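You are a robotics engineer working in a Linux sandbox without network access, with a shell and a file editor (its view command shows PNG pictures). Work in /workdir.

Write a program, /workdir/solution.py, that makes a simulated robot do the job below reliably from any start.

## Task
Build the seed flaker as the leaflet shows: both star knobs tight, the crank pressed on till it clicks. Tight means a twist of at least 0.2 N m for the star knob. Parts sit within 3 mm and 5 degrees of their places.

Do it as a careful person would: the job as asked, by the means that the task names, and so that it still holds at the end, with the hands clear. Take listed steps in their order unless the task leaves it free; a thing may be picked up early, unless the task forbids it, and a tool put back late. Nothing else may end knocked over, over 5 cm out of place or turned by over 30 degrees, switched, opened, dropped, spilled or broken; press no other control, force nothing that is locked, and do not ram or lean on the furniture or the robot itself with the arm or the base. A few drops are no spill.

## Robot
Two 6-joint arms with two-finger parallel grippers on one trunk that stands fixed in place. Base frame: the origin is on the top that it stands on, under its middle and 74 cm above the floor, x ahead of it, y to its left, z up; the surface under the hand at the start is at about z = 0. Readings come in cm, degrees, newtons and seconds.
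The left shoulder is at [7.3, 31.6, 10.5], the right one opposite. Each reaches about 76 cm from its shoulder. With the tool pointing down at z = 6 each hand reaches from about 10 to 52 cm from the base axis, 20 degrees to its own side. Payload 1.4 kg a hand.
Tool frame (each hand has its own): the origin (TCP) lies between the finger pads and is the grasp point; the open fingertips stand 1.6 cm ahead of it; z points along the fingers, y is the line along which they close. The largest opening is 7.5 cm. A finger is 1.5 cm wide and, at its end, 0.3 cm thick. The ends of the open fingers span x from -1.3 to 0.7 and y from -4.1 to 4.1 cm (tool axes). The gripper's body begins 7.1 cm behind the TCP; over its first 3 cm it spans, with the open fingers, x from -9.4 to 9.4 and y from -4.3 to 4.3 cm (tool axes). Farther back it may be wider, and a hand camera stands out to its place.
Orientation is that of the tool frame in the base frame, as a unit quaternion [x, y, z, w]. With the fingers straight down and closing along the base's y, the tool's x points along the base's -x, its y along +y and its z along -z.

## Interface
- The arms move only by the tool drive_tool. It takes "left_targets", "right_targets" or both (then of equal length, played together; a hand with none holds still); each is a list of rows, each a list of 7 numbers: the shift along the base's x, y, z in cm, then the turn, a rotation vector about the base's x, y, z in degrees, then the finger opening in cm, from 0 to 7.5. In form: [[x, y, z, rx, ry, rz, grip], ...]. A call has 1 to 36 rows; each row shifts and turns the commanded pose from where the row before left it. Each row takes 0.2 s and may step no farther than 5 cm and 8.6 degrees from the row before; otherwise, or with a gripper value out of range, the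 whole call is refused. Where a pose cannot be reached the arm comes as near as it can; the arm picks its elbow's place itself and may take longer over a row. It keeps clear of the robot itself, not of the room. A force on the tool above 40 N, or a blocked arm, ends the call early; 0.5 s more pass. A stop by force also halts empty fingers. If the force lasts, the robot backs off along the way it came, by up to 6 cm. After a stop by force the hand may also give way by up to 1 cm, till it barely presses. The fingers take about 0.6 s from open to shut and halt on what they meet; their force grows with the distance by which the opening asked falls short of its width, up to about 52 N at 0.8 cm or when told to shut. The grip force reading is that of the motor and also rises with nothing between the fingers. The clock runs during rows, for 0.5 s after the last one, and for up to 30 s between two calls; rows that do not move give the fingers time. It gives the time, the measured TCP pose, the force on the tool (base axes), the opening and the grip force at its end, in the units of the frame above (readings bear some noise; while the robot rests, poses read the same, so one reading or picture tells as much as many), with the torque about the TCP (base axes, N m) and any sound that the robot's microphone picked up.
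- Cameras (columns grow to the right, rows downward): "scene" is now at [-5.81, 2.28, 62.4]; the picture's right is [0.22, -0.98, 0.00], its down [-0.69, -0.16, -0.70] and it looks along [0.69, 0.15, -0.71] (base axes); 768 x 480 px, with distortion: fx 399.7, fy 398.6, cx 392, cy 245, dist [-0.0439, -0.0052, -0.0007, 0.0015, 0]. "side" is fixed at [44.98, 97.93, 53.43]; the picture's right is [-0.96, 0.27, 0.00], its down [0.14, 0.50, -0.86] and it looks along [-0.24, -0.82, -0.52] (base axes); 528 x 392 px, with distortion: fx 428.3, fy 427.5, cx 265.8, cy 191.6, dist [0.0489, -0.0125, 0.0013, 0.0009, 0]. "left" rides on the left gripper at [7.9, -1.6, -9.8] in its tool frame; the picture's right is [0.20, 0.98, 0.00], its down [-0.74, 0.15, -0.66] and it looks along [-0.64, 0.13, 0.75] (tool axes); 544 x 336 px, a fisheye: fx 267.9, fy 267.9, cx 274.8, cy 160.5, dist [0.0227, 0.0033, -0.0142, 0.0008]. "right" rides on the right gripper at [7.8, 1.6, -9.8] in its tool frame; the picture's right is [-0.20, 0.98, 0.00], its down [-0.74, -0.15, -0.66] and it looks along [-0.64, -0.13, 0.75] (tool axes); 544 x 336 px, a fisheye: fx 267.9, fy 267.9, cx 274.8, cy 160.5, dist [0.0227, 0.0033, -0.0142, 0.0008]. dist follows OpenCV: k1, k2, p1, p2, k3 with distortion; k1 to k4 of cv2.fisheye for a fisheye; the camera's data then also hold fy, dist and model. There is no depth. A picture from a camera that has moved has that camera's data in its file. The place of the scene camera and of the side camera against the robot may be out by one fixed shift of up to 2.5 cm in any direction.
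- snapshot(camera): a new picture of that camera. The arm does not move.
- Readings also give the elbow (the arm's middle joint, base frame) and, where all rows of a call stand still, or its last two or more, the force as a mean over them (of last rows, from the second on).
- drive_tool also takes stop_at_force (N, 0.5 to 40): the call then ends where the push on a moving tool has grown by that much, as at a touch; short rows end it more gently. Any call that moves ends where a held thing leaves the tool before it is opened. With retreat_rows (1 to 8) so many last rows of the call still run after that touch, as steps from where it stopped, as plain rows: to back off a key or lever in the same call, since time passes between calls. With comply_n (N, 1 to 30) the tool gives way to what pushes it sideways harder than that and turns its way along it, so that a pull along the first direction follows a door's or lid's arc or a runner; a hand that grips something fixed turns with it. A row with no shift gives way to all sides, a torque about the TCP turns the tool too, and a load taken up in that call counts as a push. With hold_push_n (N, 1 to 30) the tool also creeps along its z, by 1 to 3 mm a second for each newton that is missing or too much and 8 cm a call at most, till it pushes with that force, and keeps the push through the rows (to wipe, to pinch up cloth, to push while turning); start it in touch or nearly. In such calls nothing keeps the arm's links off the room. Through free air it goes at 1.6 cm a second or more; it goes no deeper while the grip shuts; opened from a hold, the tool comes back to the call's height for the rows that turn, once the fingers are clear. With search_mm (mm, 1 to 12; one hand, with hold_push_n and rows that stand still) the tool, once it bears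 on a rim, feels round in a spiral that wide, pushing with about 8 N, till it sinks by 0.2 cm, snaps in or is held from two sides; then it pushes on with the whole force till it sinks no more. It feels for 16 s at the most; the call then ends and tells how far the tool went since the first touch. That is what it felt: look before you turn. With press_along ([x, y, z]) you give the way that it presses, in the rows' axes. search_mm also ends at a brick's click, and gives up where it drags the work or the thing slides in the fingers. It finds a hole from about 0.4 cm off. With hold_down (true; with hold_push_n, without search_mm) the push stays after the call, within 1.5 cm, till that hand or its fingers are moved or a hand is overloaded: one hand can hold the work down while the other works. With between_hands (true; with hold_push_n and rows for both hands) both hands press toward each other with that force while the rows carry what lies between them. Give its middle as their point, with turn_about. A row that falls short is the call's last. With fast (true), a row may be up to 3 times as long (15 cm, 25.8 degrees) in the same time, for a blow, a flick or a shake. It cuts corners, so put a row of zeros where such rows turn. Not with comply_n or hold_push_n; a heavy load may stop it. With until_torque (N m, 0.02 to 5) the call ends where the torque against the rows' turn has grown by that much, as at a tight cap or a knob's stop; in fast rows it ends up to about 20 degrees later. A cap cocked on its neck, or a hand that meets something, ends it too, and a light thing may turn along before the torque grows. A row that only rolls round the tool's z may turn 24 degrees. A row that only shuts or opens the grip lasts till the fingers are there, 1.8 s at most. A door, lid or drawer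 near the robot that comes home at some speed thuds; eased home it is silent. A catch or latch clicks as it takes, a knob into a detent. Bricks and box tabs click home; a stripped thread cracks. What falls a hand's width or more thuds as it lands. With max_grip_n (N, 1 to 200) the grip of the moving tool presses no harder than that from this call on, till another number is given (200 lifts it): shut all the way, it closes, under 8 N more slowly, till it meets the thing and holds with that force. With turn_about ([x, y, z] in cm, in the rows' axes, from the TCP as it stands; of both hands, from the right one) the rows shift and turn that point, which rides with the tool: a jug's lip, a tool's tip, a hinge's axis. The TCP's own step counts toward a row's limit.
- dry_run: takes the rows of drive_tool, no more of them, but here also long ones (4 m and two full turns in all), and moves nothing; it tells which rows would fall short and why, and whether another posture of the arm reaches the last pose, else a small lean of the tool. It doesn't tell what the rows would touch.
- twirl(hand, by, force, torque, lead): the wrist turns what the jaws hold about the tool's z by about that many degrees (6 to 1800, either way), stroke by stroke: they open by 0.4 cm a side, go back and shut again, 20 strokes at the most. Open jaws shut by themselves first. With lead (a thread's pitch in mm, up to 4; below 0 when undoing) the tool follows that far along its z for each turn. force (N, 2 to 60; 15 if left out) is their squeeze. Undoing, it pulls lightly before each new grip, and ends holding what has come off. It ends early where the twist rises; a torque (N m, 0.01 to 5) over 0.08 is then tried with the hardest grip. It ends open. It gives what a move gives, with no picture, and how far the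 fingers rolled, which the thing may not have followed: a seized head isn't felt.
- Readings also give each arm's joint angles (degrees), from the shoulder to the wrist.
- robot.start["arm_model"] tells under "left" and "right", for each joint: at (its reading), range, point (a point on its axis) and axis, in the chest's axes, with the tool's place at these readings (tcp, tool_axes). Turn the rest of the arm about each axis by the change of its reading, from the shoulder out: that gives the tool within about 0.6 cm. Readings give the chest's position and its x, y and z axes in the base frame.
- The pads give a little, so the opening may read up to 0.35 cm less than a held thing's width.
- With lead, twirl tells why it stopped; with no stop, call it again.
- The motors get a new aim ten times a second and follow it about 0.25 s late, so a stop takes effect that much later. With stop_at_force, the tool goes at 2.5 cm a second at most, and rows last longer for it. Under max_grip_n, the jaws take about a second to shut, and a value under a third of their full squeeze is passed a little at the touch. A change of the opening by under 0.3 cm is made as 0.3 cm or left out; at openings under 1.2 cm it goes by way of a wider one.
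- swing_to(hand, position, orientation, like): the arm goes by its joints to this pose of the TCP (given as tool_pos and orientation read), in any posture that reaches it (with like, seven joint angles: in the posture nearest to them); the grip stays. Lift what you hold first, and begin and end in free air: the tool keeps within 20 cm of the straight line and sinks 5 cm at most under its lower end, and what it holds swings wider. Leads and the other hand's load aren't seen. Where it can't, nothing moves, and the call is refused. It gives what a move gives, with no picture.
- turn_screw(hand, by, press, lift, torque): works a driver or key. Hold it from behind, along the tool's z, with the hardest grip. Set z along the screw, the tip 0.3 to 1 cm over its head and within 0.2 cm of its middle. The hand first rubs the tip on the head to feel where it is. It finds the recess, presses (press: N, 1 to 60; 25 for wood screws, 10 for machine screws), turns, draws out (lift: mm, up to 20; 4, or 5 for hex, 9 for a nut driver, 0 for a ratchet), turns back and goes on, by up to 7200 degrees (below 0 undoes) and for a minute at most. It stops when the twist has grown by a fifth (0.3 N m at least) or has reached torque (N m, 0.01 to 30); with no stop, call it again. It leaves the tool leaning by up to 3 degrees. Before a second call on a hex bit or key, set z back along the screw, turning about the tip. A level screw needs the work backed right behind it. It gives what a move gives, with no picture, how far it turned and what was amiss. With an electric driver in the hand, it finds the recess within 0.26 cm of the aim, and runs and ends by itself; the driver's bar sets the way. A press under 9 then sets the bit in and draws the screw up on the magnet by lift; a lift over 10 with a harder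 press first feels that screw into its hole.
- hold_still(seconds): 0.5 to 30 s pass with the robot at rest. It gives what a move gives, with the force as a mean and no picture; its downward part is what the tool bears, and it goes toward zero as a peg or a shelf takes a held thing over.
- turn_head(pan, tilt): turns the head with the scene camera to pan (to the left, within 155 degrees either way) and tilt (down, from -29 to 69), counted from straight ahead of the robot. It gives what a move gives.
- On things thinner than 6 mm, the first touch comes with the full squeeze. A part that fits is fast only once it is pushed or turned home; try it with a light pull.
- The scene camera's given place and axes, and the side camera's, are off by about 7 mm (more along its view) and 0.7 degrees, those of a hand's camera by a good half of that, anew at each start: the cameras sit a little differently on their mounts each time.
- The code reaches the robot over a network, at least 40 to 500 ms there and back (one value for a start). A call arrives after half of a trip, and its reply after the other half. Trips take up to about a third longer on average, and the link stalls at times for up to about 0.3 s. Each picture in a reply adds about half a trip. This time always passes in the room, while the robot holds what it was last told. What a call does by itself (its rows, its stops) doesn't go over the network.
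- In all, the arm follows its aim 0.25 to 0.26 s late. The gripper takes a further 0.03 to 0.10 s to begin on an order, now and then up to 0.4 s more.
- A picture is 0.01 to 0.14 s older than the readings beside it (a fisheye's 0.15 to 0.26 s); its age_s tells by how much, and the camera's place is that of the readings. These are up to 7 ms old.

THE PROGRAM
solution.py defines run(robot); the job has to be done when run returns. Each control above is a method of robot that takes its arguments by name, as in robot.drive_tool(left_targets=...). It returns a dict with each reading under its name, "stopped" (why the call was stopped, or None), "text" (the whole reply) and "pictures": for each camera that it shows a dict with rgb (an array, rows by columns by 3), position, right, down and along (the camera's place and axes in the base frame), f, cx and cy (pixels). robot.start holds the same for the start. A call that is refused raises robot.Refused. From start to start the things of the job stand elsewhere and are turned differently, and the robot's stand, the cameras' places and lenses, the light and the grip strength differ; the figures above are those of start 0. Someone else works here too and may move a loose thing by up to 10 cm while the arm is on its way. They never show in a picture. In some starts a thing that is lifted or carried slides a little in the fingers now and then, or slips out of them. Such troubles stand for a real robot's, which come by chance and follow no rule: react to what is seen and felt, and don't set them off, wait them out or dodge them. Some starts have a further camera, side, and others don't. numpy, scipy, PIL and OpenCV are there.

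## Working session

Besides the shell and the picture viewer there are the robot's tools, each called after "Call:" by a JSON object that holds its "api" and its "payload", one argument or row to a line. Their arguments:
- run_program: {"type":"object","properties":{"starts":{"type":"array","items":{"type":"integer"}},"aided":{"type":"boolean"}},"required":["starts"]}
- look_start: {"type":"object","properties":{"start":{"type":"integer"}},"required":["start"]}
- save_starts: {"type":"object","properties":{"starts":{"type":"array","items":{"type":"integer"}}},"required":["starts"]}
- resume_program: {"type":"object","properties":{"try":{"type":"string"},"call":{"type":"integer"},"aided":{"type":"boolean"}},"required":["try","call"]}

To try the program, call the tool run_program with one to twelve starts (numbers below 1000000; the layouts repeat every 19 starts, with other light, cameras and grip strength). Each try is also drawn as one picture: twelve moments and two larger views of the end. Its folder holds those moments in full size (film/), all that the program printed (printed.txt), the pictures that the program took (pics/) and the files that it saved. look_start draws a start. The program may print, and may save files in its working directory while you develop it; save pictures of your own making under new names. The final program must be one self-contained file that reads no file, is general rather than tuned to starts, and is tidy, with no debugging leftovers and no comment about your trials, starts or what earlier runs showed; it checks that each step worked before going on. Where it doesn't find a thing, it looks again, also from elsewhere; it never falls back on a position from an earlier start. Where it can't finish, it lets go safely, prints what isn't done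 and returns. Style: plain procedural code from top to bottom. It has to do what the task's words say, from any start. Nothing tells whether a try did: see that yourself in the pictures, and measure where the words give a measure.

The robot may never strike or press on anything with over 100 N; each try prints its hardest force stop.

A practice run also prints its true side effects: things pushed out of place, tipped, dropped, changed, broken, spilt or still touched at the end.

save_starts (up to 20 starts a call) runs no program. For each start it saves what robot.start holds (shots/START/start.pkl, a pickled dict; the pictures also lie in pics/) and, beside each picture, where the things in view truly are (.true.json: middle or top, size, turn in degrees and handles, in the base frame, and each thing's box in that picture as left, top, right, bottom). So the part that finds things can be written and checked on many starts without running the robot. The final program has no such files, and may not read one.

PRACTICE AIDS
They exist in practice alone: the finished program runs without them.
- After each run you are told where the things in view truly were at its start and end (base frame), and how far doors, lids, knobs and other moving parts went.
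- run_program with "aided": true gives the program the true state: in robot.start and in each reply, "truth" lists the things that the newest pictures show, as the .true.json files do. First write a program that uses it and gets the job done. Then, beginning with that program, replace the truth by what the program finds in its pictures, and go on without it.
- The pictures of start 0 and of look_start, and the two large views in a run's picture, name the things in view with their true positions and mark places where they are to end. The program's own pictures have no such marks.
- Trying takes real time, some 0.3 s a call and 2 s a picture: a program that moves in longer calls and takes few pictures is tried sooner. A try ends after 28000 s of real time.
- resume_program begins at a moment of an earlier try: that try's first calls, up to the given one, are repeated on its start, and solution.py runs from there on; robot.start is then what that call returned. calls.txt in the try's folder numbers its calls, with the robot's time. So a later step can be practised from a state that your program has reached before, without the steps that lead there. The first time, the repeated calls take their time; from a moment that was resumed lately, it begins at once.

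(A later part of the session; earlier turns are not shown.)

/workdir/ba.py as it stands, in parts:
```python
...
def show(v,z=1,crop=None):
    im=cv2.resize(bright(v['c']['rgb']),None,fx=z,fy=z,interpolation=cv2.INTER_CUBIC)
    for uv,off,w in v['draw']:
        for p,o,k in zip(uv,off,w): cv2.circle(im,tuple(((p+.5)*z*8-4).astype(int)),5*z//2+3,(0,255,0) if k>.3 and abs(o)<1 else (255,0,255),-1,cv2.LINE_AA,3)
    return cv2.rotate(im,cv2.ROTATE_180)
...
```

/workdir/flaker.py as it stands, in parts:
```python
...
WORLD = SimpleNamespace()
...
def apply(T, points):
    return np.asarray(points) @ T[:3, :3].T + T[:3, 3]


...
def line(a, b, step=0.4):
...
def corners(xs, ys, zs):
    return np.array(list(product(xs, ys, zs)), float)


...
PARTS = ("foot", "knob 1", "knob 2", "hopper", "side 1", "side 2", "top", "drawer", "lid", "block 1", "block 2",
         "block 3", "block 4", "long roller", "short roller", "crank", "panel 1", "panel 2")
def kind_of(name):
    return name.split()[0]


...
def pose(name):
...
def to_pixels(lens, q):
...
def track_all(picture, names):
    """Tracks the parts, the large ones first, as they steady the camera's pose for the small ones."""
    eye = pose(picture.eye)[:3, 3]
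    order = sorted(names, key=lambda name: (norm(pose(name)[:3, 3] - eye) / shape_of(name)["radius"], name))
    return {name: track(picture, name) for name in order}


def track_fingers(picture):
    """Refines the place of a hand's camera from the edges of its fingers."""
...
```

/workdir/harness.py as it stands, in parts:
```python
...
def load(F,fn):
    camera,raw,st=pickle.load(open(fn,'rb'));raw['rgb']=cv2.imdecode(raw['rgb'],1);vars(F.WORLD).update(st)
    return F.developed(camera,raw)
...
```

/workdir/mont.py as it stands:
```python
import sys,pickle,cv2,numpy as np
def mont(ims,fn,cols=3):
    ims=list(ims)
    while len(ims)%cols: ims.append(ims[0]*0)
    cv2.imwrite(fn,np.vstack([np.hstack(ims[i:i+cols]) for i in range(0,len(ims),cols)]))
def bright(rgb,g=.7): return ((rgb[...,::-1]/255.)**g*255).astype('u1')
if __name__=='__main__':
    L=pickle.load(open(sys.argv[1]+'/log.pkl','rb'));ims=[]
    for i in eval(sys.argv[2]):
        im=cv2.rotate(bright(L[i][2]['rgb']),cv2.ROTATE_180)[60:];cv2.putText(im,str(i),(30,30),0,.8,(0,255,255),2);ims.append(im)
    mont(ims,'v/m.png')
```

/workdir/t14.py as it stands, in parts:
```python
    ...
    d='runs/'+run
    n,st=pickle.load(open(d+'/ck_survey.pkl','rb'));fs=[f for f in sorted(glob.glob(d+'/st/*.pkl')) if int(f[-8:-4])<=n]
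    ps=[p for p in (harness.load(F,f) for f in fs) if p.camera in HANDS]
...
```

View /workdir/v/show.jpg

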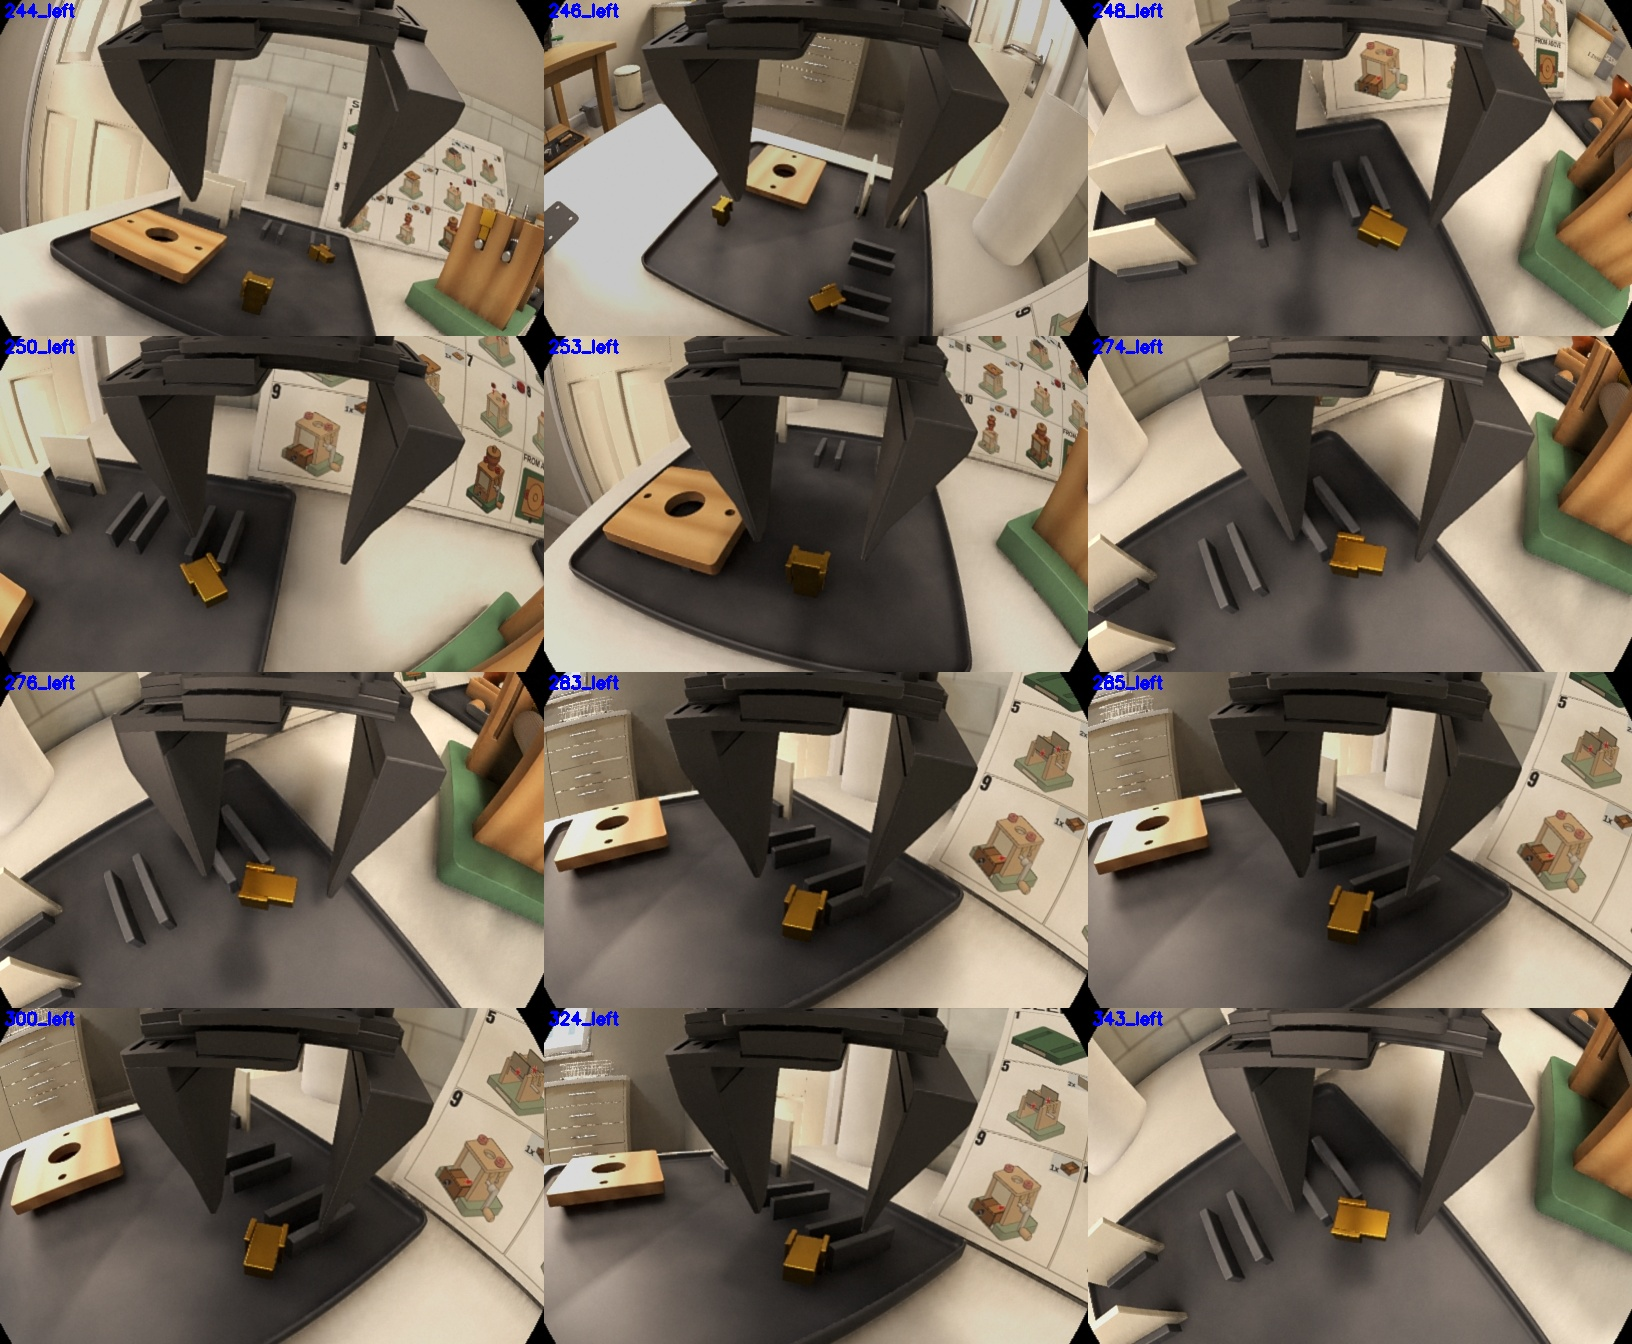

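```bash
cd /workdir; cat show.py; cat harness.py | head -120; cat src/30_state.py | head -120; ls runs/045_start54 runs/045_start54/st | head -40
```

```text
import sys,glob,harness,flaker as F,dbg,cv2,numpy as np
# show.py run n1 n2 ... [names]: overlays, with the state of the next saved picture when asked with +
run=sorted(glob.glob(f"runs/{sys.argv[1]}*"),key=len)[0];ims=[]
names=[a for a in sys.argv[2:] if not a.isdigit()]
for n in [a for a in sys.argv[2:] if a.isdigit()]:
    p=harness.load(F,f'{run}/st/{int(n):04d}.pkl')
    raw=cv2.resize(dbg.bright(p.lens['rgb']),None,fx=1.5,fy=1.5,interpolation=cv2.INTER_CUBIC)
    if p.camera!='scene': raw=cv2.rotate(raw,cv2.ROTATE_180)
    if names and names[0]!='raw':
        F.WORLD.found|=set(names)
        for k in names: print(n,k,F.track(p,k))
    im=cv2.resize(dbg.overlay(p,None,3),(816,504),interpolation=cv2.INTER_AREA)
    ims.append(np.hstack([cv2.resize(raw,(816,504)),im]) if 'raw' not in names else cv2.resize(raw,(816,504)))
if 'raw' in names:
    ims+=[ims[0]*0]*(len(ims)%2);ims=[np.hstack(ims[i:i+2]) for i in range(0,len(ims),2)]
cv2.imwrite('v/show.jpg',np.vstack(ims))
"""Development wrapper: logs calls and pictures, keeps checkpoints."""
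import sys,os,pickle,time,copy
sys.path.insert(0,'/workdir')
import numpy as np, cv2
np.set_printoptions(precision=2,suppress=True,linewidth=170)
LOST=2
class Spy:
    def __init__(s,robot,F,n0=0):
        s.r=robot;s.start=robot.start;s.Refused=robot.Refused;s.n=n0;s.F=F;s.log=open('log.txt','w');s.t0=time.time();s.tr=0;s.rec=[]
    def __getattr__(s,k):
        def f(**a):
            t=time.time();o=getattr(s.r,k)(**a);s.n+=1;s.tr+=time.time()-t
            if k=='drive_tool':
                W=s.F.WORLD;s.rec.append((s.n,{h:(s.F.joints_for(W.arms[h],W.arms[h].aim),s.F.joints_for(W.arms[h],s.F.read_tool(o,h)),W.arms[h].holds,o[h+'_wrist_force'],o[h+'_wrist_torque']) for h in('left','right') if h+'_targets' in a},sys._getframe(3).f_code.co_name));pickle.dump(s.rec,open('rec.pkl','wb'))
            if k=='dry_run': pass
            elif k=='snapshot':
                s.say('pic',a['camera'])
            else:
                hs=[h for h in('left','right') if h+'_targets' in a or a.get('hand')==h]
                s.say(k,{x:(len(y) if 'targets' in x else y) for x,y in a.items()},'t=%.0f'%o['time'],*[(o[h+'_tool_pos'],o[h+'_wrist_force'],o[h+'_grip_width']) for h in hs],o['stopped'] or '',
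                      {x:y for x,y in o.items() if not x.startswith(('left_','right_','chest','head')) and 'allow a turn' not in x and x not in('time','stopped','text','pictures','truth')} or '')
            return o
        return f
    def say(s,*a): print(s.n,*a,file=s.log,flush=True)
def state(F): return {k:v for k,v in vars(F.WORLD).items() if k not in('robot','reply')}
def attach(robot,F,resume=None,keep=True):
    n0=0
    if resume:
        n0,st=pickle.load(open(resume,'rb'))
    spy=Spy(robot,F,n0);os.makedirs('st',exist_ok=True)
    dev=F.developed
    def developed(camera,raw):
        p=dev(camera,raw);p.n=spy.n
        if keep: pickle.dump((camera,{**raw,'rgb':cv2.imencode('.png',raw['rgb'])[1]},state(F)),open('st/%04d.pkl'%spy.n,'wb'))
        return p
    F.developed=developed
    me=F.measure
    def measure(p,name,slip=0):
        f=me(p,name,slip)
        if f is not None and sys._getframe(1).f_code.co_name=='track':
            spy.say('   ',name,'wide' if np.ndim(slip) else '','q%.2f c%.2f s%.0f a%.0f'%(f.quality,f.colour,f.surprise,f.amount),'' if f.good else 'BAD')
        return f
    F.measure=measure
    gl=F.glance
    def glance(hand,names):
        o=gl(hand,names);spy.say('saw',{k:v if v is None else bool(v) for k,v in o.items()});return o
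    F.glance=glance
    def check(tag):
        pickle.dump((spy.n,state(F)),open('ck_%s.pkl'%tag.replace(' ','_'),'wb'));spy.say('CHECK',tag)
    spy.check=check;F.log=spy.say
    if resume:
        vars(F.WORLD).update(st,robot=spy)
    return spy
def load(F,fn):
    camera,raw,st=pickle.load(open(fn,'rb'));raw['rgb']=cv2.imdecode(raw['rgb'],1);vars(F.WORLD).update(st)
    return F.developed(camera,raw)
SETS=[['side 1','block 2','panel 2','knob 1','hopper'],['side 2','long roller','panel 1','crank','lid'],['short roller','block 1','top','knob 2','drawer'],
      ['side 1','block 3','panel 1','crank','lid'],['long roller','block 4','top','knob 1','drawer','hopper'],['side 2','block 1','panel 2','knob 2','drawer','lid']]
def slot():
    for i in range(999):
        try: os.mkdir('/workdir/v/slot%d'%i);return i
        except FileExistsError: pass
def dropper(r,F,names):
    """Lets each of these parts fall once, early in its carry."""
    names=list(names);r.say('DROPS',names)
    def drive_tool(**a):
        real=Spy.__getattr__(r,'drive_tool')
        for h in F.HANDS:
            rows=a.get(h+'_targets');n=F.WORLD.arms[h].holds
            if rows and n in names and len(rows)>11 and rows[0][6]==0:
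                names.remove(n);w=min(7.5,F.WORLD.arms[h].width+2.5)
                rows=[list(x) for x in rows[:7]]+[[0]*6+[0]]*3
                for x in rows[3:7]: x[6]=w
                rows[7]=[0]*6+[w]
                o=real(**{h+'_targets':rows});o=real(**{h+'_targets':[[0]*7]});o['stopped']='dropped on purpose';F.WORLD.adrift.add(h);return o
        return real(**a)
    r.drive_tool=drive_tool
def full(robot,F,resume=None,drops=False):
    """Runs the job with logs, and a checkpoint after each step and each mishap."""
    import traceback
    cv2.setNumThreads(1)
    r=attach(robot,F,resume);drops and dropper(r,F,SETS[slot()%len(SETS)] if drops is True else drops);per=F.persist;rec=F.recover;c0=time.process_time()
    def persist(step,*a,**k):
        if resume and (step is F.survey or (a and a[0] in F.WORLD.seats) or (step is F.slide_foot and 'foot' in F.WORLD.seats)): return
        try: per(step,*a,**k)
        except (F.Trouble,RuntimeError) as e:
            if not(drops and a and F.kind_of(a[0]) in('block','panel','knob','crank','drawer')): raise
            r.say('TROUBLE SKIP',a[0],e);fails.clear();r.check("skip "+a[0]);rec(False)
            for h in F.HANDS:
                if F.WORLD.arms[h].holds: F.put_aside(h)
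            return
        r.check(str(a[0]) if a else step.__name__)
        r.say('TIME wall %.0f robot %.0f cpu %.0f'%(time.time()-r.t0,r.tr,time.process_time()-c0))
    def recover(afresh):
        r.check("t%d"%r.n);rec(afresh)
    lf=F.look_for;fails=[]
    def look_for(*a,**k):
        try: return lf(*a,**k)
        except F.Trouble:
            fails.append(a)
            if len(fails)>=LOST: raise RuntimeError('lost')
            raise
    F.persist=persist;F.recover=recover;F.look_for=look_for
    if resume: F.begin=lambda r:None
    try: F.run(r)
    except Exception: print(traceback.format_exc()[-600:]);r.check('crash');r.say('TROUBLE crash',traceback.format_exc()[-300:].replace('\n',' '))
    print(r.n,'calls, wall %.0f cpu %.0f'%(time.time()-r.t0,time.process_time()-c0))
# -------------------------------------------------------------------------------- what is believed
# Poses form a tree of nodes. WORLD.cover is the covariance of the small twists by which all nodes
# may be off, and of each arm's joint offsets and sag.

JOINTS = [0, 1, 3, 4, 5, 6]
LEAST_ELBOW = 28
PLAY = np.array([0.06, 0.06, 0.06, 0.15, 0.15, 0.15])
RESTING = np.array([0, 0, 0.03, 0.25, 0.25, 0])
LEANING = np.array([0, 0, 0.4, 8, 8, 0])
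SLIDING = np.array([1, 1, 0, 0, 0, 8.0])
IN_FINGERS = np.array([0.5, 0.1, 0.5, 2, 7, 2])
TRAILING = np.array([0.25, -0.5, -0.35, 0.3, 0.5, 0.3])


def add_unknowns(sigma):
    n = len(WORLD.cover)
    WORLD.cover = np.pad(WORLD.cover, (0, len(sigma)))
    WORLD.cover[n:, n:] = np.diag(np.square(sigma))
    return slice(n, n + len(sigma))


def set_node(name, parent, local, sigma=(0,) * 6, axes=None):
    """Starts a node afresh at a pose in its parent."""
    rows = WORLD.nodes[name].rows if name in WORLD.nodes else add_unknowns(np.zeros(6))
    WORLD.nodes[name] = SimpleNamespace(parent=parent, local=local, rows=rows)
    WORLD.cover[rows] = WORLD.cover[:, rows] = 0
    loosen(name, sigma, axes)


def spread_of(name, sigma, axes=None):
    """The covariance of a move of the node by about sigma, in its own frame or in the frame axes."""
    mix = np.eye(6) if axes is None else adjoint(inv(pose(name)) @ axes)
    return mix @ np.diag(np.square(sigma)) @ mix.T


def loosen(name, sigma, axes=None):
    rows = WORLD.nodes[name].rows
    WORLD.cover[rows, rows] += spread_of(name, sigma, axes)


def pose(name):
    if name is None:
        return np.eye(4)
    node = WORLD.nodes[name]
    if name in HANDS:
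        return true_tool(name, WORLD.arms[name].q)
    return pose(node.parent) @ node.local


def relative(name, base):
    return inv(pose(base)) @ pose(name)


def sensitivity(name):
    """The twist of the node in the base frame for each of the unknowns."""
    if name is None:
        return np.zeros((6, len(WORLD.cover)))
    node = WORLD.nodes[name]
    J = sensitivity(node.parent)
    J[:, node.rows] += adjoint(pose(name))
    if name in HANDS:
        arm = WORLD.arms[name]
        _, points, axes = chain(arm, arm.q + bend(arm, arm.q))
        joints = np.vstack([np.cross(points, axes).T * RAD, axes.T])
        J[:, arm.rows] += np.hstack([joints, joints[:, 1:4] * weight_on_joints(arm, arm.q)])
    return J


def relative_sensitivity(name, base):
    return adjoint(inv(pose(name))) @ (sensitivity(name) - sensitivity(base))


def doubt(name, base):
    """The covariance of the node's pose against the base node, along its own axes."""
    A = relative_sensitivity(name, base)
    return A @ WORLD.cover @ A.T


def hand_over(name, parent):
    """Lets the node ride on another parent from now on."""
    node, step = WORLD.nodes[name], np.eye(len(WORLD.cover))
    step[node.rows] = relative_sensitivity(name, parent)
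    node.local, node.parent = relative(name, parent), parent
    WORLD.cover = step @ WORLD.cover @ step.T


def exchange(name, twin):
    """Lets two parts that look alike change their names."""
    WORLD.nodes[name], WORLD.nodes[twin] = WORLD.nodes[twin], WORLD.nodes[name]
    WORLD.found = {{name: twin, twin: name}.get(part, part) for part in WORLD.found}


def learn(name, base, measured, information, pull=np.zeros(6)):
    """Takes in a measured pose of a node against another; pull is what the data still ask for there."""
    done = np.zeros(len(WORLD.cover))
    for _ in range(3):
        A = relative_sensitivity(name, base)
        spread = WORLD.cover @ A.T
        gain = spread @ inv(np.eye(6) + information @ A @ spread)
        step = gain @ (pull + information @ (twist_of(inv(relative(name, base)) @ measured) + A @ done)) - done
        done += step
        for node in WORLD.nodes.values():
            node.local = node.local @ twist(step[node.rows])
        for arm in WORLD.arms.values():
            arm.errors = arm.errors + step[arm.rows]
        if np.abs(step).max() < 0.2:
            break
    cover = WORLD.cover - gain @ information @ spread.T
    WORLD.cover = (cover + cover.T) / 2


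def chain(arm, q):
    """The tool's pose, and the points and axes of the joints, for these joint angles."""
    R, origin, points, axes = np.eye(3), np.zeros(3), np.empty((6, 3)), np.empty((6, 3))
    for i, turn in enumerate(arm.axes * (q * RAD)[:, None]):
        points[i], axes[i] = R @ arm.points[i] + origin, R @ arm.axes[i]
        R = R @ cv2.Rodrigues(turn)[0]
        origin = points[i] - R @ arm.points[i]
    return frame(origin, R) @ arm.tool, points, axes

runs/045_start54:
calls.txt
ck_True.pkl
ck_block_1.pkl
ck_block_2.pkl
ck_block_3.pkl
ck_block_4.pkl
ck_crank.pkl
ck_drawer.pkl
ck_hopper.pkl
ck_knob_1.pkl
ck_knob_2.pkl
ck_lid.pkl
ck_long_roller.pkl
ck_panel_1.pkl
ck_panel_2.pkl
ck_short_roller.pkl
ck_side_1.pkl
ck_side_2.pkl
ck_slide_foot.pkl
ck_survey.pkl
ck_t718.pkl
ck_top.pkl
film
film.png
log.txt
pics
printed.txt
rec.pkl
solution.py
st

runs/045_start54/st:
0004.pkl
0007.pkl
0010.pkl
0012.pkl
0014.pkl
0018.pkl
0020.pkl
```

```bash
cd /workdir; sed -n '1,126p;196,309p' src/20_shapes.py; grep -n "racks" src/*.py
```

```text
# ------------------------------------------------------------------------------------------ shapes
# A shape has sharp edges (rows of point, direction and share of the edge), cones whose outline
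# depends on the view, and convex solids with a colour each.

ALONG_X, ALONG_Y = turned(y=90), turned(x=-90)
FOOT_TOP, SLOT_FLOOR, SIDE_TOP, AXLE_HEIGHT, PLATE_TOP, STUD_TIP = 2.6, 1.0, 12.5, 9.05, 13.5, 14.2
SIDE_X, NOTCH_Y, GROOVE_Y = 4.0, 1.65, 3.92
FAR = 4.5


def new_shape():
    return {"edges": [np.zeros((0, 7))], "cones": [], "solids": [], "colours": []}


def line(a, b, step=0.4):
    a, b = np.array(a, float), np.array(b, float)
    n = max(1, int(norm(b - a) / step))
    rows = np.empty((n, 7))
    rows[:, :3] = a + (b - a) * (np.arange(n)[:, None] + 0.5) / n
    rows[:, 3:6], rows[:, 6] = (b - a) / norm(b - a), 1 / n
    return rows


def ring(T, radius, first=0, span=360):
    n = int(max(span / 30, radius * span * RAD / 0.4))
    a = (first + span * (np.arange(n) + 0.5) / n) * RAD
    c, s = np.cos(a), np.sin(a)
    return np.c_[apply(T, np.c_[radius * c, radius * s, 0 * a]), np.c_[-s, c, 0 * a] @ T[:3, :3].T,
                 np.full(n, span / 90 / n)]


def corners(xs, ys, zs):
    return np.array(list(product(xs, ys, zs)), float)


def add_solid(shape, points, colour):
    shape["solids"].append(np.array(points, float))
    shape["colours"].append(colour)


def add_path(shape, points, closed=True, step=0.4):
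    ends = list(points[1:]) + list(points[:1] if closed else [])
    shape["edges"] += [line(a, b, step) for a, b in zip(points, ends)]


def add_rectangle(shape, xs, ys, z, step=0.4):
    add_path(shape, corners(xs, ys, [z])[[0, 1, 3, 2]], step=step)


def add_box(shape, xs, ys, zs, colour, step=0.4):
    for z in zs:
        add_rectangle(shape, xs, ys, z, step)
    shape["edges"] += [line((x, y, zs[0]), (x, y, zs[1]), step) for x in xs for y in ys]
    add_solid(shape, corners(xs, ys, zs), colour)


def add_lathe(shape, T, profile, rims, colour):
    """A turned body about the z of T; profile is (z, radius) pairs, rims picks the sharp ones."""
    circle = np.array([heading(a) for a in range(0, 360, 24)])
    shape["edges"] += [ring(T @ at(z=profile[i][0]), profile[i][1]) for i in rims]
    for (z0, r0), (z1, r1) in zip(profile, profile[1:]):
        shape["cones"].append((T, z0, r0, z1, r1))
        add_solid(shape, apply(T, np.vstack([circle * r0 + z0 * UP, circle * r1 + z1 * UP])), colour)


def add_rounded_rims(shape, a, b, radius, heights):
    for z, s in product(heights, (-1, 1)):
        shape["edges"] += [line((radius - a, s * b, z), (a - radius, s * b, z), 0.55),
                           line((s * a, radius - b, z), (s * a, b - radius, z), 0.55),
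                           ring(at(s * (a - radius), s * (b - radius), z), radius, 90 - 90 * s, 90),
                           ring(at(-s * (a - radius), s * (b - radius), z), radius, 180 - 90 * s, 90)]


def distinct(rows, grain=0.001):
    return rows[np.unique((rows / grain).round() + 0.0, axis=0, return_index=True)[1]]


def finished(shape, period=360, tumbles=(), rack=None):
    """Adds what the searches and the clearance checks need.

    period is the symmetry about z, tumbles are the turns into the other ways in which the shape can lie,
    and rack is its height in its rack.
    """
    faces, points, spots, tints = [], [], [], []
    for solid, colour in zip(shape["solids"], shape["colours"]):
        planes = distinct(ConvexHull(solid).equations)
        faces.append(distinct(np.vstack([planes, np.c_[np.eye(3), -solid.max(0)], np.c_[-np.eye(3), solid.min(0)]])))
        touching = (np.abs(solid @ planes[:, :3].T + planes[:, 3]) < 0.01).astype(int)
        for i, j in zip(*np.nonzero(np.triu(touching @ touching.T >= 2, 1))):
            if norm(solid[i] - solid[j]) > 1.2:
                points.append(line(solid[i], solid[j], 0.7)[:, :3])
        points.append(solid)
        inner = (solid + (solid.mean(0) - solid) * 0.4)[::max(1, len(solid) // 7)]
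        spots += list(inner)
        tints += [colour] * len(inner)
    points = distinct(np.vstack(points), 0.25)
    middle = (points.min(0) + points.max(0)) / 2
    kept = [i for i, tint in enumerate(tints) if tint]
    kept = kept[::1 + len(kept) // 32]
    slants = [turned(x=tilt) @ at(yaw=yaw) for tilt in range(18, 170, 24)
              for yaw in np.linspace(0, period, int(period * np.sin(tilt * RAD) / 30) + 1, endpoint=False)]
    rests, slants = ([at(*-apply(R, middle)[:2], -apply(R, points)[:, 2].min()) @ R for R in turns]
                     for turns in ([turned(*turn) for turn in [(0, 0), *tumbles]], slants))
    shape.update(edges=np.vstack(shape["edges"]), planes=np.vstack(faces), points=points,
                 starts=np.cumsum([0] + [len(f) for f in faces[:-1]]), middle=middle,
                 radius=norm(points - middle, axis=1).max(), spots=np.array(spots)[kept],
                 tints=[tints[i] for i in kept], rests=rests, laid_out=rests[:1] + [at(z=rack)] * bool(rack),
                 slants=slants, period=period)
    return shape


def foot_shape():
    """Its label is on the face towards -y."""
    shape = new_shape()
    add_rounded_rims(shape, 7.48, 6.48, 0.8, (0, FOOT_TOP))
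    for s in (-1, 1):
        for z in (SLOT_FLOOR, FOOT_TOP):
            add_rectangle(shape, (s * SIDE_X - 0.76, s * SIDE_X + 0.76), (-4.86, 4.86), z, 0.5)
        add_solid(shape, np.vstack([corners((-7.45, 7.45), (s * 4.86, s * 5.9), (0, FOOT_TOP)),
                                    corners((-6.9, 6.9), [s * 6.45], (0, FOOT_TOP))]), "green")
        add_solid(shape, corners((s * 4.76, s * 7.45), (-5.5, 5.5), (0, FOOT_TOP)), "green")
    add_solid(shape, corners((-3.24, 3.24), (-5.5, 5.5), (0, FOOT_TOP)), "green")
    add_solid(shape, corners((-7, 7), (-6, 6), (0, SLOT_FLOOR)), None)
    return finished(shape, period=180)


    shape["edges"] += [line((x, -0.4, z), (x, 5.8, z)) for x in (1.55, 2.04) for z in (-0.9, 0.9)]
    add_solid(shape, corners((1.55, 2.04), (-0.9, 6.3), (-0.9, 0.9)), None)
    add_lathe(shape, at(y=5.47) @ ALONG_X, [(2.2, 0.8), (3.0, 1.03), (4.75, 1.03), (5.55, 0.74)], [3], "wood")
    return finished(shape, 360, [(180, 0), (48, 76), (-26, -86)])


def drawer_shape():
    """The origin is at the bottom of the front plate's back, and y runs to the rear."""
    shape = new_shape()
    a, length, h, wall = 3.2, 9.58, 3.37, 0.34
    add_box(shape, (-4, 4), (-0.6, 0), (0, 3.6), "wood")
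    for x, front, rear, z in ((a, 0, length, 0), (a, 0, length, h), (a - wall, 0.4, length - wall, h)):
        add_path(shape, [(-x, front, z), (-x, rear, z), (x, rear, z), (x, front, z)], False, 0.5)
    for s in (-1, 1):
        shape["edges"].append(line((s * a, length, 0), (s * a, length, h)))
        add_solid(shape, corners((s * (a - wall), s * a), (0, length), (0, h)), "wood")
    for ys in ((0, 0.4), (length - wall, length)):
        add_solid(shape, corners((-a, a), ys, (0, h)), "wood")
    add_solid(shape, corners((-a, a), (0, length), (0, wall)), "wood")
    add_lathe(shape, at(z=2.02) @ ALONG_Y, [(-2.2, 0.6), (-0.6, 0.66)], [0], None)
    return finished(shape, 360, [(-7, 90), (-7, -90), (-179, 0), (-90, 0)])


def hopper_shape():
    shape = new_shape()
    add_lathe(shape, at(), [(0, 1.43), (0.8, 1.52)], [0], "copper")
    add_lathe(shape, at(), [(0.8, 2.01), (2.88, 2.04), (5.16, 3.56), (7, 3.55)], [0, 3], "copper")
    return finished(shape, 0, [(180, 0), (70.6, 0)])


def lid_shape():
    shape = new_shape()
    add_lathe(shape, at(), [(0, 2.98), (0.69, 3.1)], [0], None)
    add_lathe(shape, at(), [(0.69, 3.7), (1.2, 3.7)], [0, 1], "wood")
    add_lathe(shape, at(), [(1.2, 0.92), (3.42, 1.03)], [1], "wood")
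    return finished(shape, 0, [(140, 0), (180, 0)])


def finger_shape(s):
    """One finger of a shut gripper in the tool's frame; s tells on which side of y it is."""
    shape = new_shape()
    tip, far_tip, far_root, root, nail, knee, shoulder = np.array([
        (0.56, -0.03, 1.55), (-0.64, -0.04, 1.33), (-4.87, 0.21, -3.32), (0.66, 0.33, -5.22),
        (0.63, 0.28, 1.57), (0.63, 0.76, -1.12), (0.66, 2.03, -4.22)]) * (1, s, 1)
    add_path(shape, [root, tip, far_tip, far_root], False, 0.25)
    add_path(shape, [nail, knee, shoulder], False, 0.2)
    add_solid(shape, [tip, far_tip, far_root, root, nail, knee], None)
    add_solid(shape, [knee, shoulder, far_root, root], None)
    add_solid(shape, np.vstack([corners((-6.6, 1.1), (s * 0.2, s * 2.9), (-7.1, -6.0)),
                                [shoulder, far_root]]), None)
    return finished(shape)


def palm_shape():
    shape = new_shape()
    add_solid(shape, corners((-9.4, 2.0), (-4.5, 4.5), (-13.5, -7.1)), None)
    add_solid(shape, corners((1.0, 10.0), (-4.0, 4.0), (-13.5, -7.1)), None)
    return finished(shape)


SHAPES = {"foot": foot_shape(), "side": side_shape(), "long": roller_shape(8.0), "short": roller_shape(5.2),
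          "block": block_shape(), "panel": panel_shape(), "top": top_shape(), "knob": knob_shape(),
          "crank": crank_shape(), "drawer": drawer_shape(), "hopper": hopper_shape(), "lid": lid_shape()}
FINGERS, PALM = {s: finger_shape(s) for s in (-1, 1)}, palm_shape()
TELLTALES = {"side": (SHAPES["side"], corners([0.72], (-GROOVE_Y, GROOVE_Y), np.arange(6, 11.1, 0.5)), 0.58, (1, 0, 0))}
TELLTALES["long"] = TELLTALES["short"] = SHAPES["short"], corners(np.arange(6, 7.7, 0.2), [0], [0]), 1.1, UP
PARTS = ("foot", "knob 1", "knob 2", "hopper", "side 1", "side 2", "top", "drawer", "lid", "block 1", "block 2",
         "block 3", "block 4", "long roller", "short roller", "crank", "panel 1", "panel 2")


def kind_of(name):
    return name.split()[0]


def shape_of(name):
    return SHAPES[kind_of(name)]


def outline(shape, eye):
    """The sharp edges and the outlines of the round faces, as seen from eye."""
    rows = [shape["edges"]]
    for T, z0, r0, z1, r1 in shape["cones"]:
        x, y, z = (eye - T[:3, 3]) @ T[:3, :3]
        cosine = (r0 + (z - z0) * (r1 - r0) / (z1 - z0)) / (np.hypot(x, y) + 1e-9)
        for s in (-1, 1) if abs(cosine) < 1 else ():
            out = heading(bearing((x, y)) + s * np.arccos(cosine) / RAD)
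            rows.append(line(*apply(T, [out * r0 + z0 * UP, out * r1 + z1 * UP]), 0.35))
    return np.vstack(rows)


def distance_to(shape, points):
    """How far the points lie outside the shape at least; below zero inside it."""
    heights = shape["planes"][:, :3] @ points.T + shape["planes"][:, 3:]
    return np.maximum.reduceat(heights, shape["starts"]).min(0)


def gap(a, Ta, b, Tb):
    """About how far two shapes are apart."""
    apart = norm(apply(Ta, a["middle"]) - apply(Tb, b["middle"])) - a["radius"] - b["radius"]
    if apart > FAR:
        return apart
    T = inv(Ta) @ Tb
    return min(distance_to(a, apply(T, b["points"])).min(), distance_to(b, apply(inv(T), a["points"])).min())


def behind(shape, points, eye, grow):
    """Which points the shape, grown by so much, hides from eye."""
    planes, starts = shape["planes"], shape["starts"]
    here = planes[:, :3] @ points.T + (planes[:, 3:] - grow)
    there = (planes[:, :3] @ eye + planes[:, 3] - grow)[:, None]
    cross = here / np.where(np.abs(here - there) < 1e-9, 1e-9, here - there)
    entry = np.maximum.reduceat(np.where(here > 0, np.where(there > 0, 2, cross), 0), starts)
    leave = np.minimum.reduceat(np.where((here <= 0) & (there > 0), cross, 1), starts)
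    return (entry < leave).any(0)
src/30_state.py:218:                       trays=[], racks=[], unknown={}, adrift=set(), mishaps=0, dice=np.random.default_rng(1))
src/40_vision.py:361:    """Tracks the parts, the large ones first, as they steady the camera's pose for the small ones."""
src/60_looking.py:123:    WORLD.racks = [middle_of(name) for name in WORLD.found
src/80_handling.py:141:    taken = np.array([rack[:2] for rack in WORLD.racks] + [(0, 0)] + [arm.points[0, :2] for arm in WORLD.arms.values()])
src/80_handling.py:142:    room = np.r_[[4.5] * len(WORLD.racks), 8, 10, 10]
```

```bash
cd /workdir; grep -n "CHECK\|over " runs/045_start54/log.txt | cut -c1-60 | tr '\n' ';' ; cat dbg.py | head -40
```

```text
184:32 CHECK survey;191:34 over foot [ 0.09 -0.03 -0.02 -0.22  0.32 -0.07];209:47 CHECK slide_foot;216:49 over side 1 [-0.17 -0.4  -0.08 -0.11  0.17 -0.25];221:51 over side 1 [-0.03 -0.12 -0.12 -0.27  0.22 -0.15];269:70 CHECK side 1;276:72 over side 2 [ 0.09  0.01 -0.1  -0.24 -0.01 -1.15];333:91 CHECK side 2;342:94 over short roller [ 0.11 -0.16 -0.16 -0.32 -0.22 -0.1;398:111 CHECK short roller;408:115 over long roller [ 0.01 -0.38 -0.06 -0.21  0.13 -0.3;413:117 over long roller [ 0.05 -0.07  0.12 -0.03  0.22 -0.1;475:135 CHECK long roller;484:138 over block 1 [ 0.09 -0.08 -0.12 -0.08  0.2  -0.3 ];548:158 CHECK block 1;555:160 over block 2 [ 0.19 -0.1  -0.01  0.15  0.22  1.21];630:186 CHECK block 2;637:188 over block 3 [ 0.09 -0.09  0.09 -4.62 -0.21  5.51];642:190 over block 3 [-0.08  0.02  0.05 -0.28  0.14 -0.54];703:208 CHECK block 3;710:210 over block 4 [ 0.07  0.01 -0.11  0.22  0.46  0.45];774:230 CHECK block 4;781:232 over panel 1 [ 0.01  0.02 -0.05  0.25  0.07  0.11];836:250 CHECK panel 1;844:253 over panel 2 [-0.21  0.09 -0.05 -0.59  0.62  1.12];908:274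 CHECK panel 2;915:276 over top [-0.1  -0.    0.03 -0.12 -0.13 -0.26];981:297 CHECK top;988:299 over knob 1 [ 0.14  0.07  0.19 -0.16 -0.03  0.17];1014:314 over knob 1 [ 0.2   0.03 -0.22 -0.26  0.19 -0.22];1207:427 CHECK knob 1;1214:429 over knob 2 [ 0.1   0.02  0.28 -0.36  0.33  0.13];1236:441 over knob 2 [ 0.03  0.31  0.01 -0.37 -0.02 -0.2 ];1241:443 over knob 2 [ 0.03  0.14 -0.   -0.12  0.02 -0.11];1500:576 CHECK knob 2;1507:578 over crank [ 0.02 -0.12  0.06  0.1  -0.   -0.61];1602:614 CHECK crank;1609:616 over drawer [-0.03 -0.06 -0.09 -0.08 -0.34 -0.23];1637:631 over drawer [ 0.12  0.16  0.02  0.58  0.34 -0.22];1727:659 CHECK drawer;1734:661 over hopper [ 0.02  0.06  0.11 -0.41 -0.38 -0.71];1761:676 over hopper [-0.11 -0.35  0.09 -0.22 -0.28  0.04];1767:678 over hopper [-0.03  0.01  0.05 -0.17 -0.03 -0.02];1818:695 CHECK hopper;1829:699 over lid [-0.06 -0.09  0.13  0.15 -0.   -0.32];1892:718 CHECK lid;1894:718 CHECK t718;1900:721 CHECK True;import cv2,numpy as np,json,glob,pickle
from mont import mont,bright
import flaker as F
np.set_printoptions(precision=2,suppress=True,linewidth=170)
def overlay(pic,names=None,z=1,fingers=False):
    im=cv2.resize(bright(pic.lens['rgb']),None,fx=z,fy=z,interpolation=cv2.INTER_CUBIC);C=F.pose(pic.eye)
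    for n in (names or F.WORLD.found):
        e=F.edges_in_sight(pic.lens,C,F.shape_of(n),F.pose(n),F.screens(pic,n))
        if len(e)==0: continue
        uv,nn,w,_=F.projected(pic.lens,F.inv(C)@F.pose(n),e);off,cl=F.edge_offsets(pic,uv,nn,1.)
        for p,o,k in zip(uv,off,cl): cv2.circle(im,tuple(((p+.5)*z*8-4).astype(int)),2*z+2,(0,255,0) if k>.3 and abs(o)<1 else (255,0,255),-1,cv2.LINE_AA,3)
    return cv2.rotate(im,cv2.ROTATE_180) if pic.camera!='scene' else im
def truth(s):
    T={}
    for f in glob.glob(f'/workdir/shots/{s}/pics/*.true.json'):
        for t in json.load(open(f))['things']: T[(t['name'],tuple(t['centre']))]=t
    return list(T.values())
class Fake:
    def __init__(s,n): s.start=pickle.load(open(f'/workdir/shots/{n}/start.pkl','rb'))
```

```bash
cd /workdir; cat > t35.py <<'E'
# crops round the racks, with candidate rails drawn
import sys,pickle,harness,flaker as F,dbg,cv2,numpy as np
from flaker import *
run='runs/'+sys.argv[1]
vars(F.WORLD).update(pickle.load(open(run+'/ck_survey.pkl','rb'))[1]);home={n:pose(n) for n in PARTS}
RAILS=eval(open('rails.txt').read())
ims=[]
for a in sys.argv[2:]:
    n,name=a.split(':');p=harness.load(F,f'{run}/st/{int(n):04d}.pkl');track_fingers(p);track_all(p,WORLD.found)
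    C=pose(p.eye);z=5;im=cv2.resize(dbg.bright(p.lens['rgb']),None,fx=z,fy=z,interpolation=cv2.INTER_CUBIC)
    raw=im.copy()
    px=lambda P:(to_pixels(p.lens,apply(inv(C)@home[name],np.array(P,float)))+.5)*z
    for xs,ys,zs in RAILS.get(kind_of(name),[]):
        c=corners(xs,ys,zs);uv=px(c).astype(int)
        for i,j in [(0,1),(2,3),(4,5),(6,7),(0,2),(1,3),(4,6),(5,7),(0,4),(1,5),(2,6),(3,7)]: cv2.line(im,tuple(uv[i]),tuple(uv[j]),(0,255,0),1,cv2.LINE_AA)
    u,v=px([[0,0,0]])[0].astype(int);h=200
    im=cv2.copyMakeBorder(im,h,h,h,h,0);u=np.clip(u,0,544*z-1);v=np.clip(v,0,336*z-1)
    c=cv2.rotate(im[v:v+2*h,u:u+2*h],cv2.ROTATE_180);c=np.clip(c*1.5,0,255).astype(np.uint8);cv2.putText(c,a+' z%.2f'%home[name][2,3],(4,16),0,.55,(255,0,0),2);ims.append(c)
ims+=[ims[0]*0]*(-len(ims)%4)
cv2.imwrite('v/show.jpg',cv2.cvtColor(np.vstack([np.hstack(ims[i:i+4]) for i in range(0,len(ims),4)]),cv2.COLOR_BGR2RGB) if 0 else np.vstack([np.hstack(ims[i:i+4]) for i in range(0,len(ims),4)]))
E
cat > rails.txt <<'E'
{'side':[((s*.8,s*1.2),(-2,2),(0,1.2)) for s in(-1,1)],'panel':[((-2,2),(s*.3,s*.7),(0,1)) for s in(-1,1)]}
E
python3 t35.py 045_start54 "138:side 1" "232:side 1" "232:side 2" "253:side 1" "253:panel 1" "276:panel 1" "276:top" "253:top" "115:short roller" "299:long roller" "578:long roller" "616:short roller" "616:long roller" "578:crank" "616:crank" "699:lid"
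```

```text
(no output)
```

View /workdir/v/show.jpg

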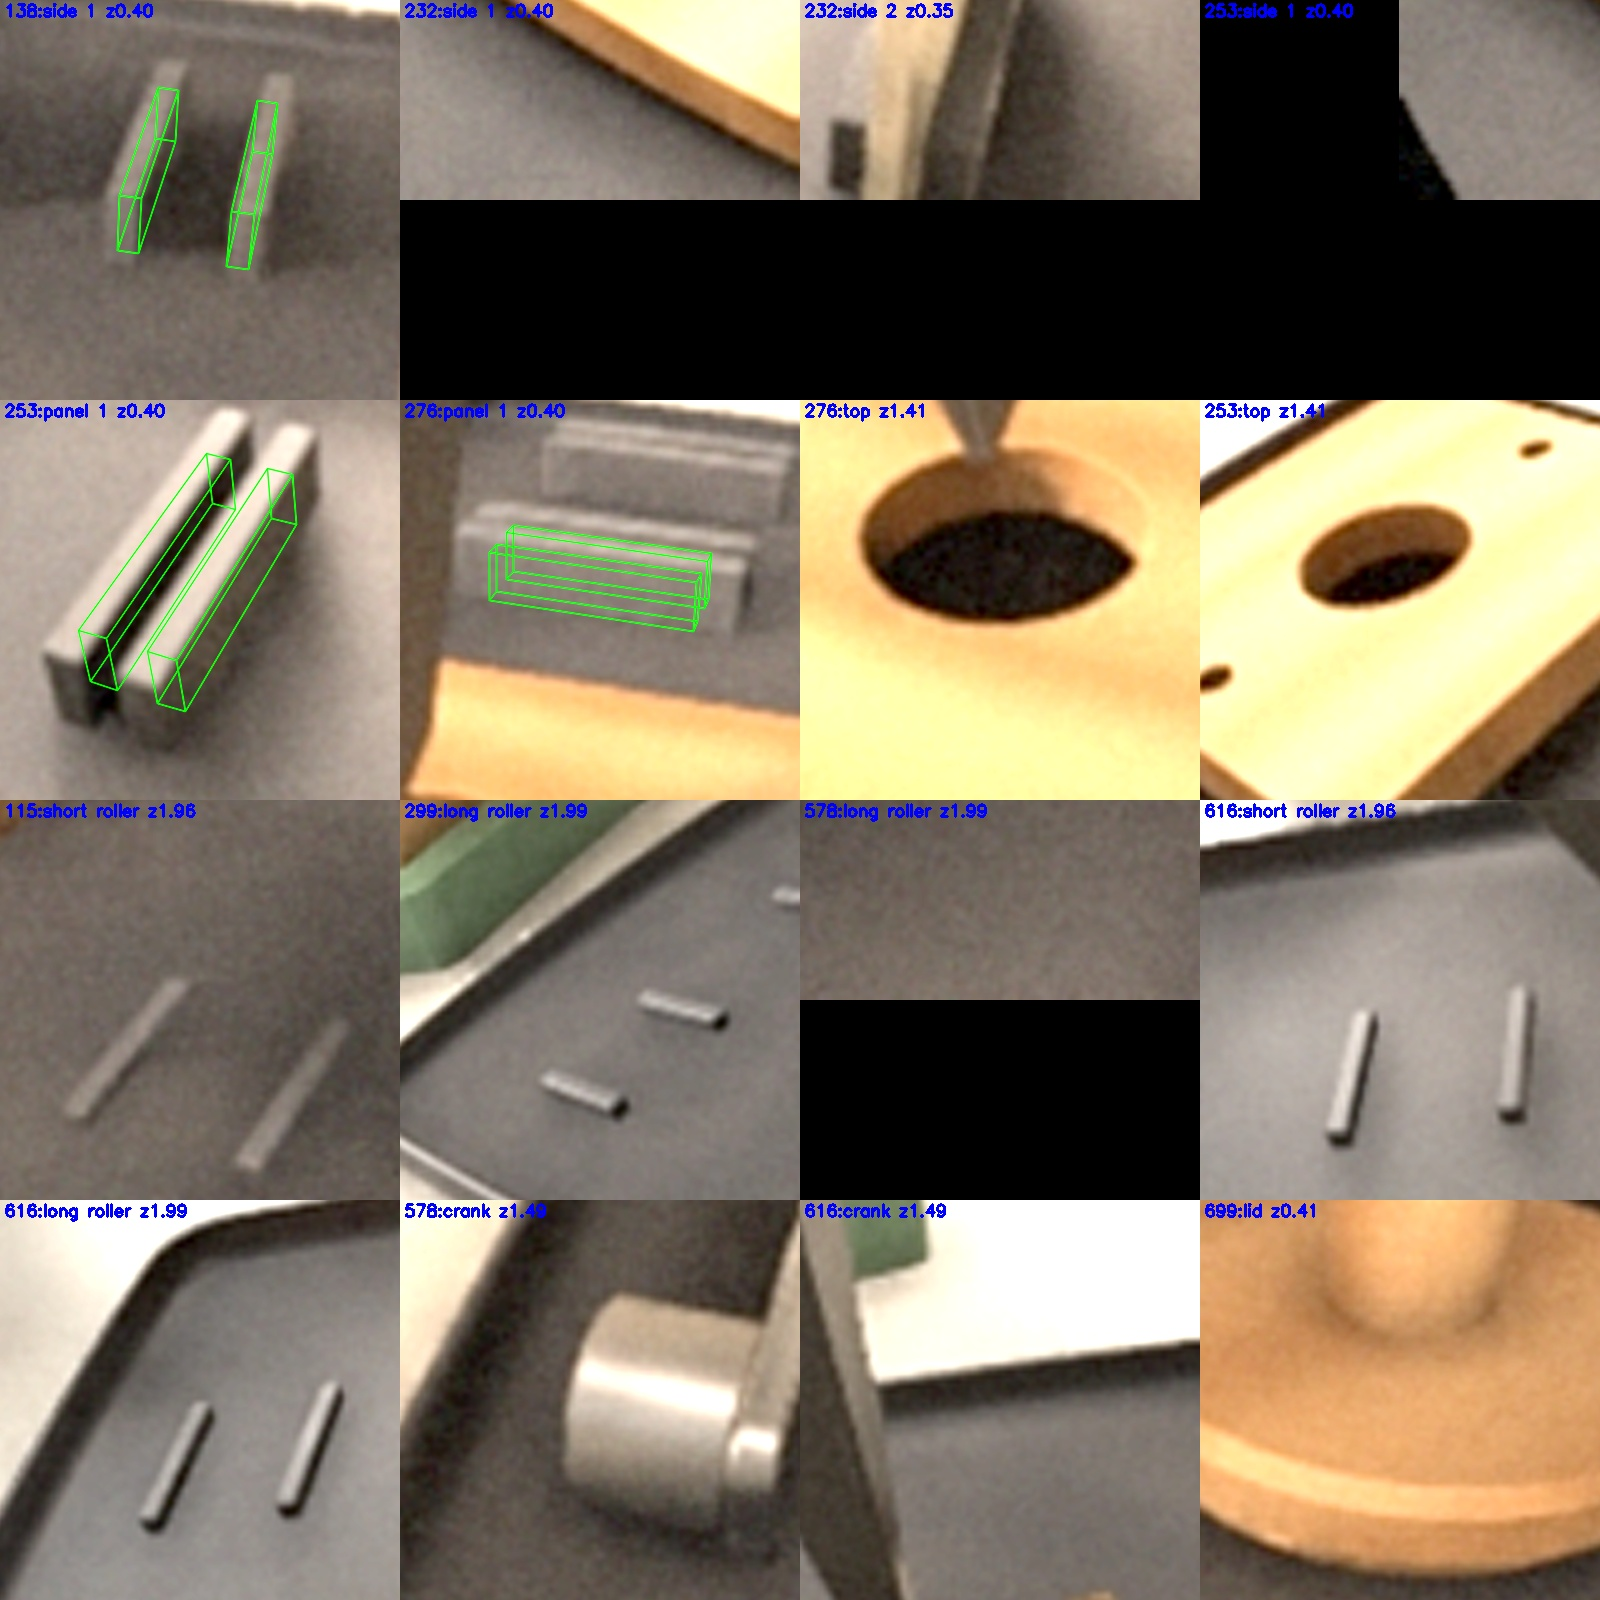

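```bash
cd /workdir; cat > rails.txt <<'E'
{'side':[((s*.78,s*1.3),(-2.5,2.5),(0,1.4)) for s in(-1,1)],'panel':[((-2.5,2.5),(s*.27,s*.8),(0,1.4)) for s in(-1,1)],
'top':[((s*2.5,s*3.3),(-3,3),(-1,0)) for s in(-1,1)]}
E
cat > t36.py <<'E'
import sys,glob,pickle,harness,flaker as F,numpy as np
from flaker import *
for run in sys.argv[2:]:
  run='runs/'+run
  vars(F.WORLD).update(pickle.load(open(run+'/ck_survey.pkl','rb'))[1]);home=pose(sys.argv[1])[:3,3];n0=pickle.load(open(run+'/ck_%s.pkl'%sys.argv[1].replace(' ','_'),'rb'))[0]
  out=[]
  for f in sorted(glob.glob(run+'/st/*')):
    if int(f[-8:-4])<n0-18: continue
    cam,raw,st=pickle.load(open(f,'rb'));vars(WORLD).update(st)
    if cam=='scene': continue
    p=apply(inv(pose(cam+' eye')),home[None]);uv=to_pixels(WORLD.arms[cam].lens,p)[0]
    if 40<uv[0]<500 and 30<uv[1]<300 and norm(p)<42: out.append((int(f[-8:-4]),int(norm(p))))
  print(run,out)
E
python3 t36.py top 045_start54 045_start55 045_start56 045_start57;  python3 t36.py 'side 2' 045_start54
```

```text
runs/045_start54 []
runs/045_start55 []
runs/045_start56 []
runs/045_start57 []
runs/045_start54 [(138, 27), (160, 32), (188, 25), (190, 25), (210, 31), (276, 28)]
```

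```bash
cd /workdir; sed -i 's/z=5;/z=int(__import__("os").environ.get("Z",5));/' t35.py; python3 t35.py 045_start54 "138:side 1" "160:side 2" "188:side 2" "276:side 2" "253:panel 1" "276:panel 1" "276:panel 2" "210:side 1"; cp v/show.jpg v/a.jpg; Z=3 python3 t35.py 045_start54 "10:top" "12:top" "14:top" "138:top" "160:top" "188:top" "210:top" "232:top"; python3 -c "
import cv2,numpy as np
cv2.imwrite('v/show.jpg',np.vstack([cv2.imread('v/a.jpg'),cv2.imread('v/show.jpg')]))"
```

```text
(no output)
```

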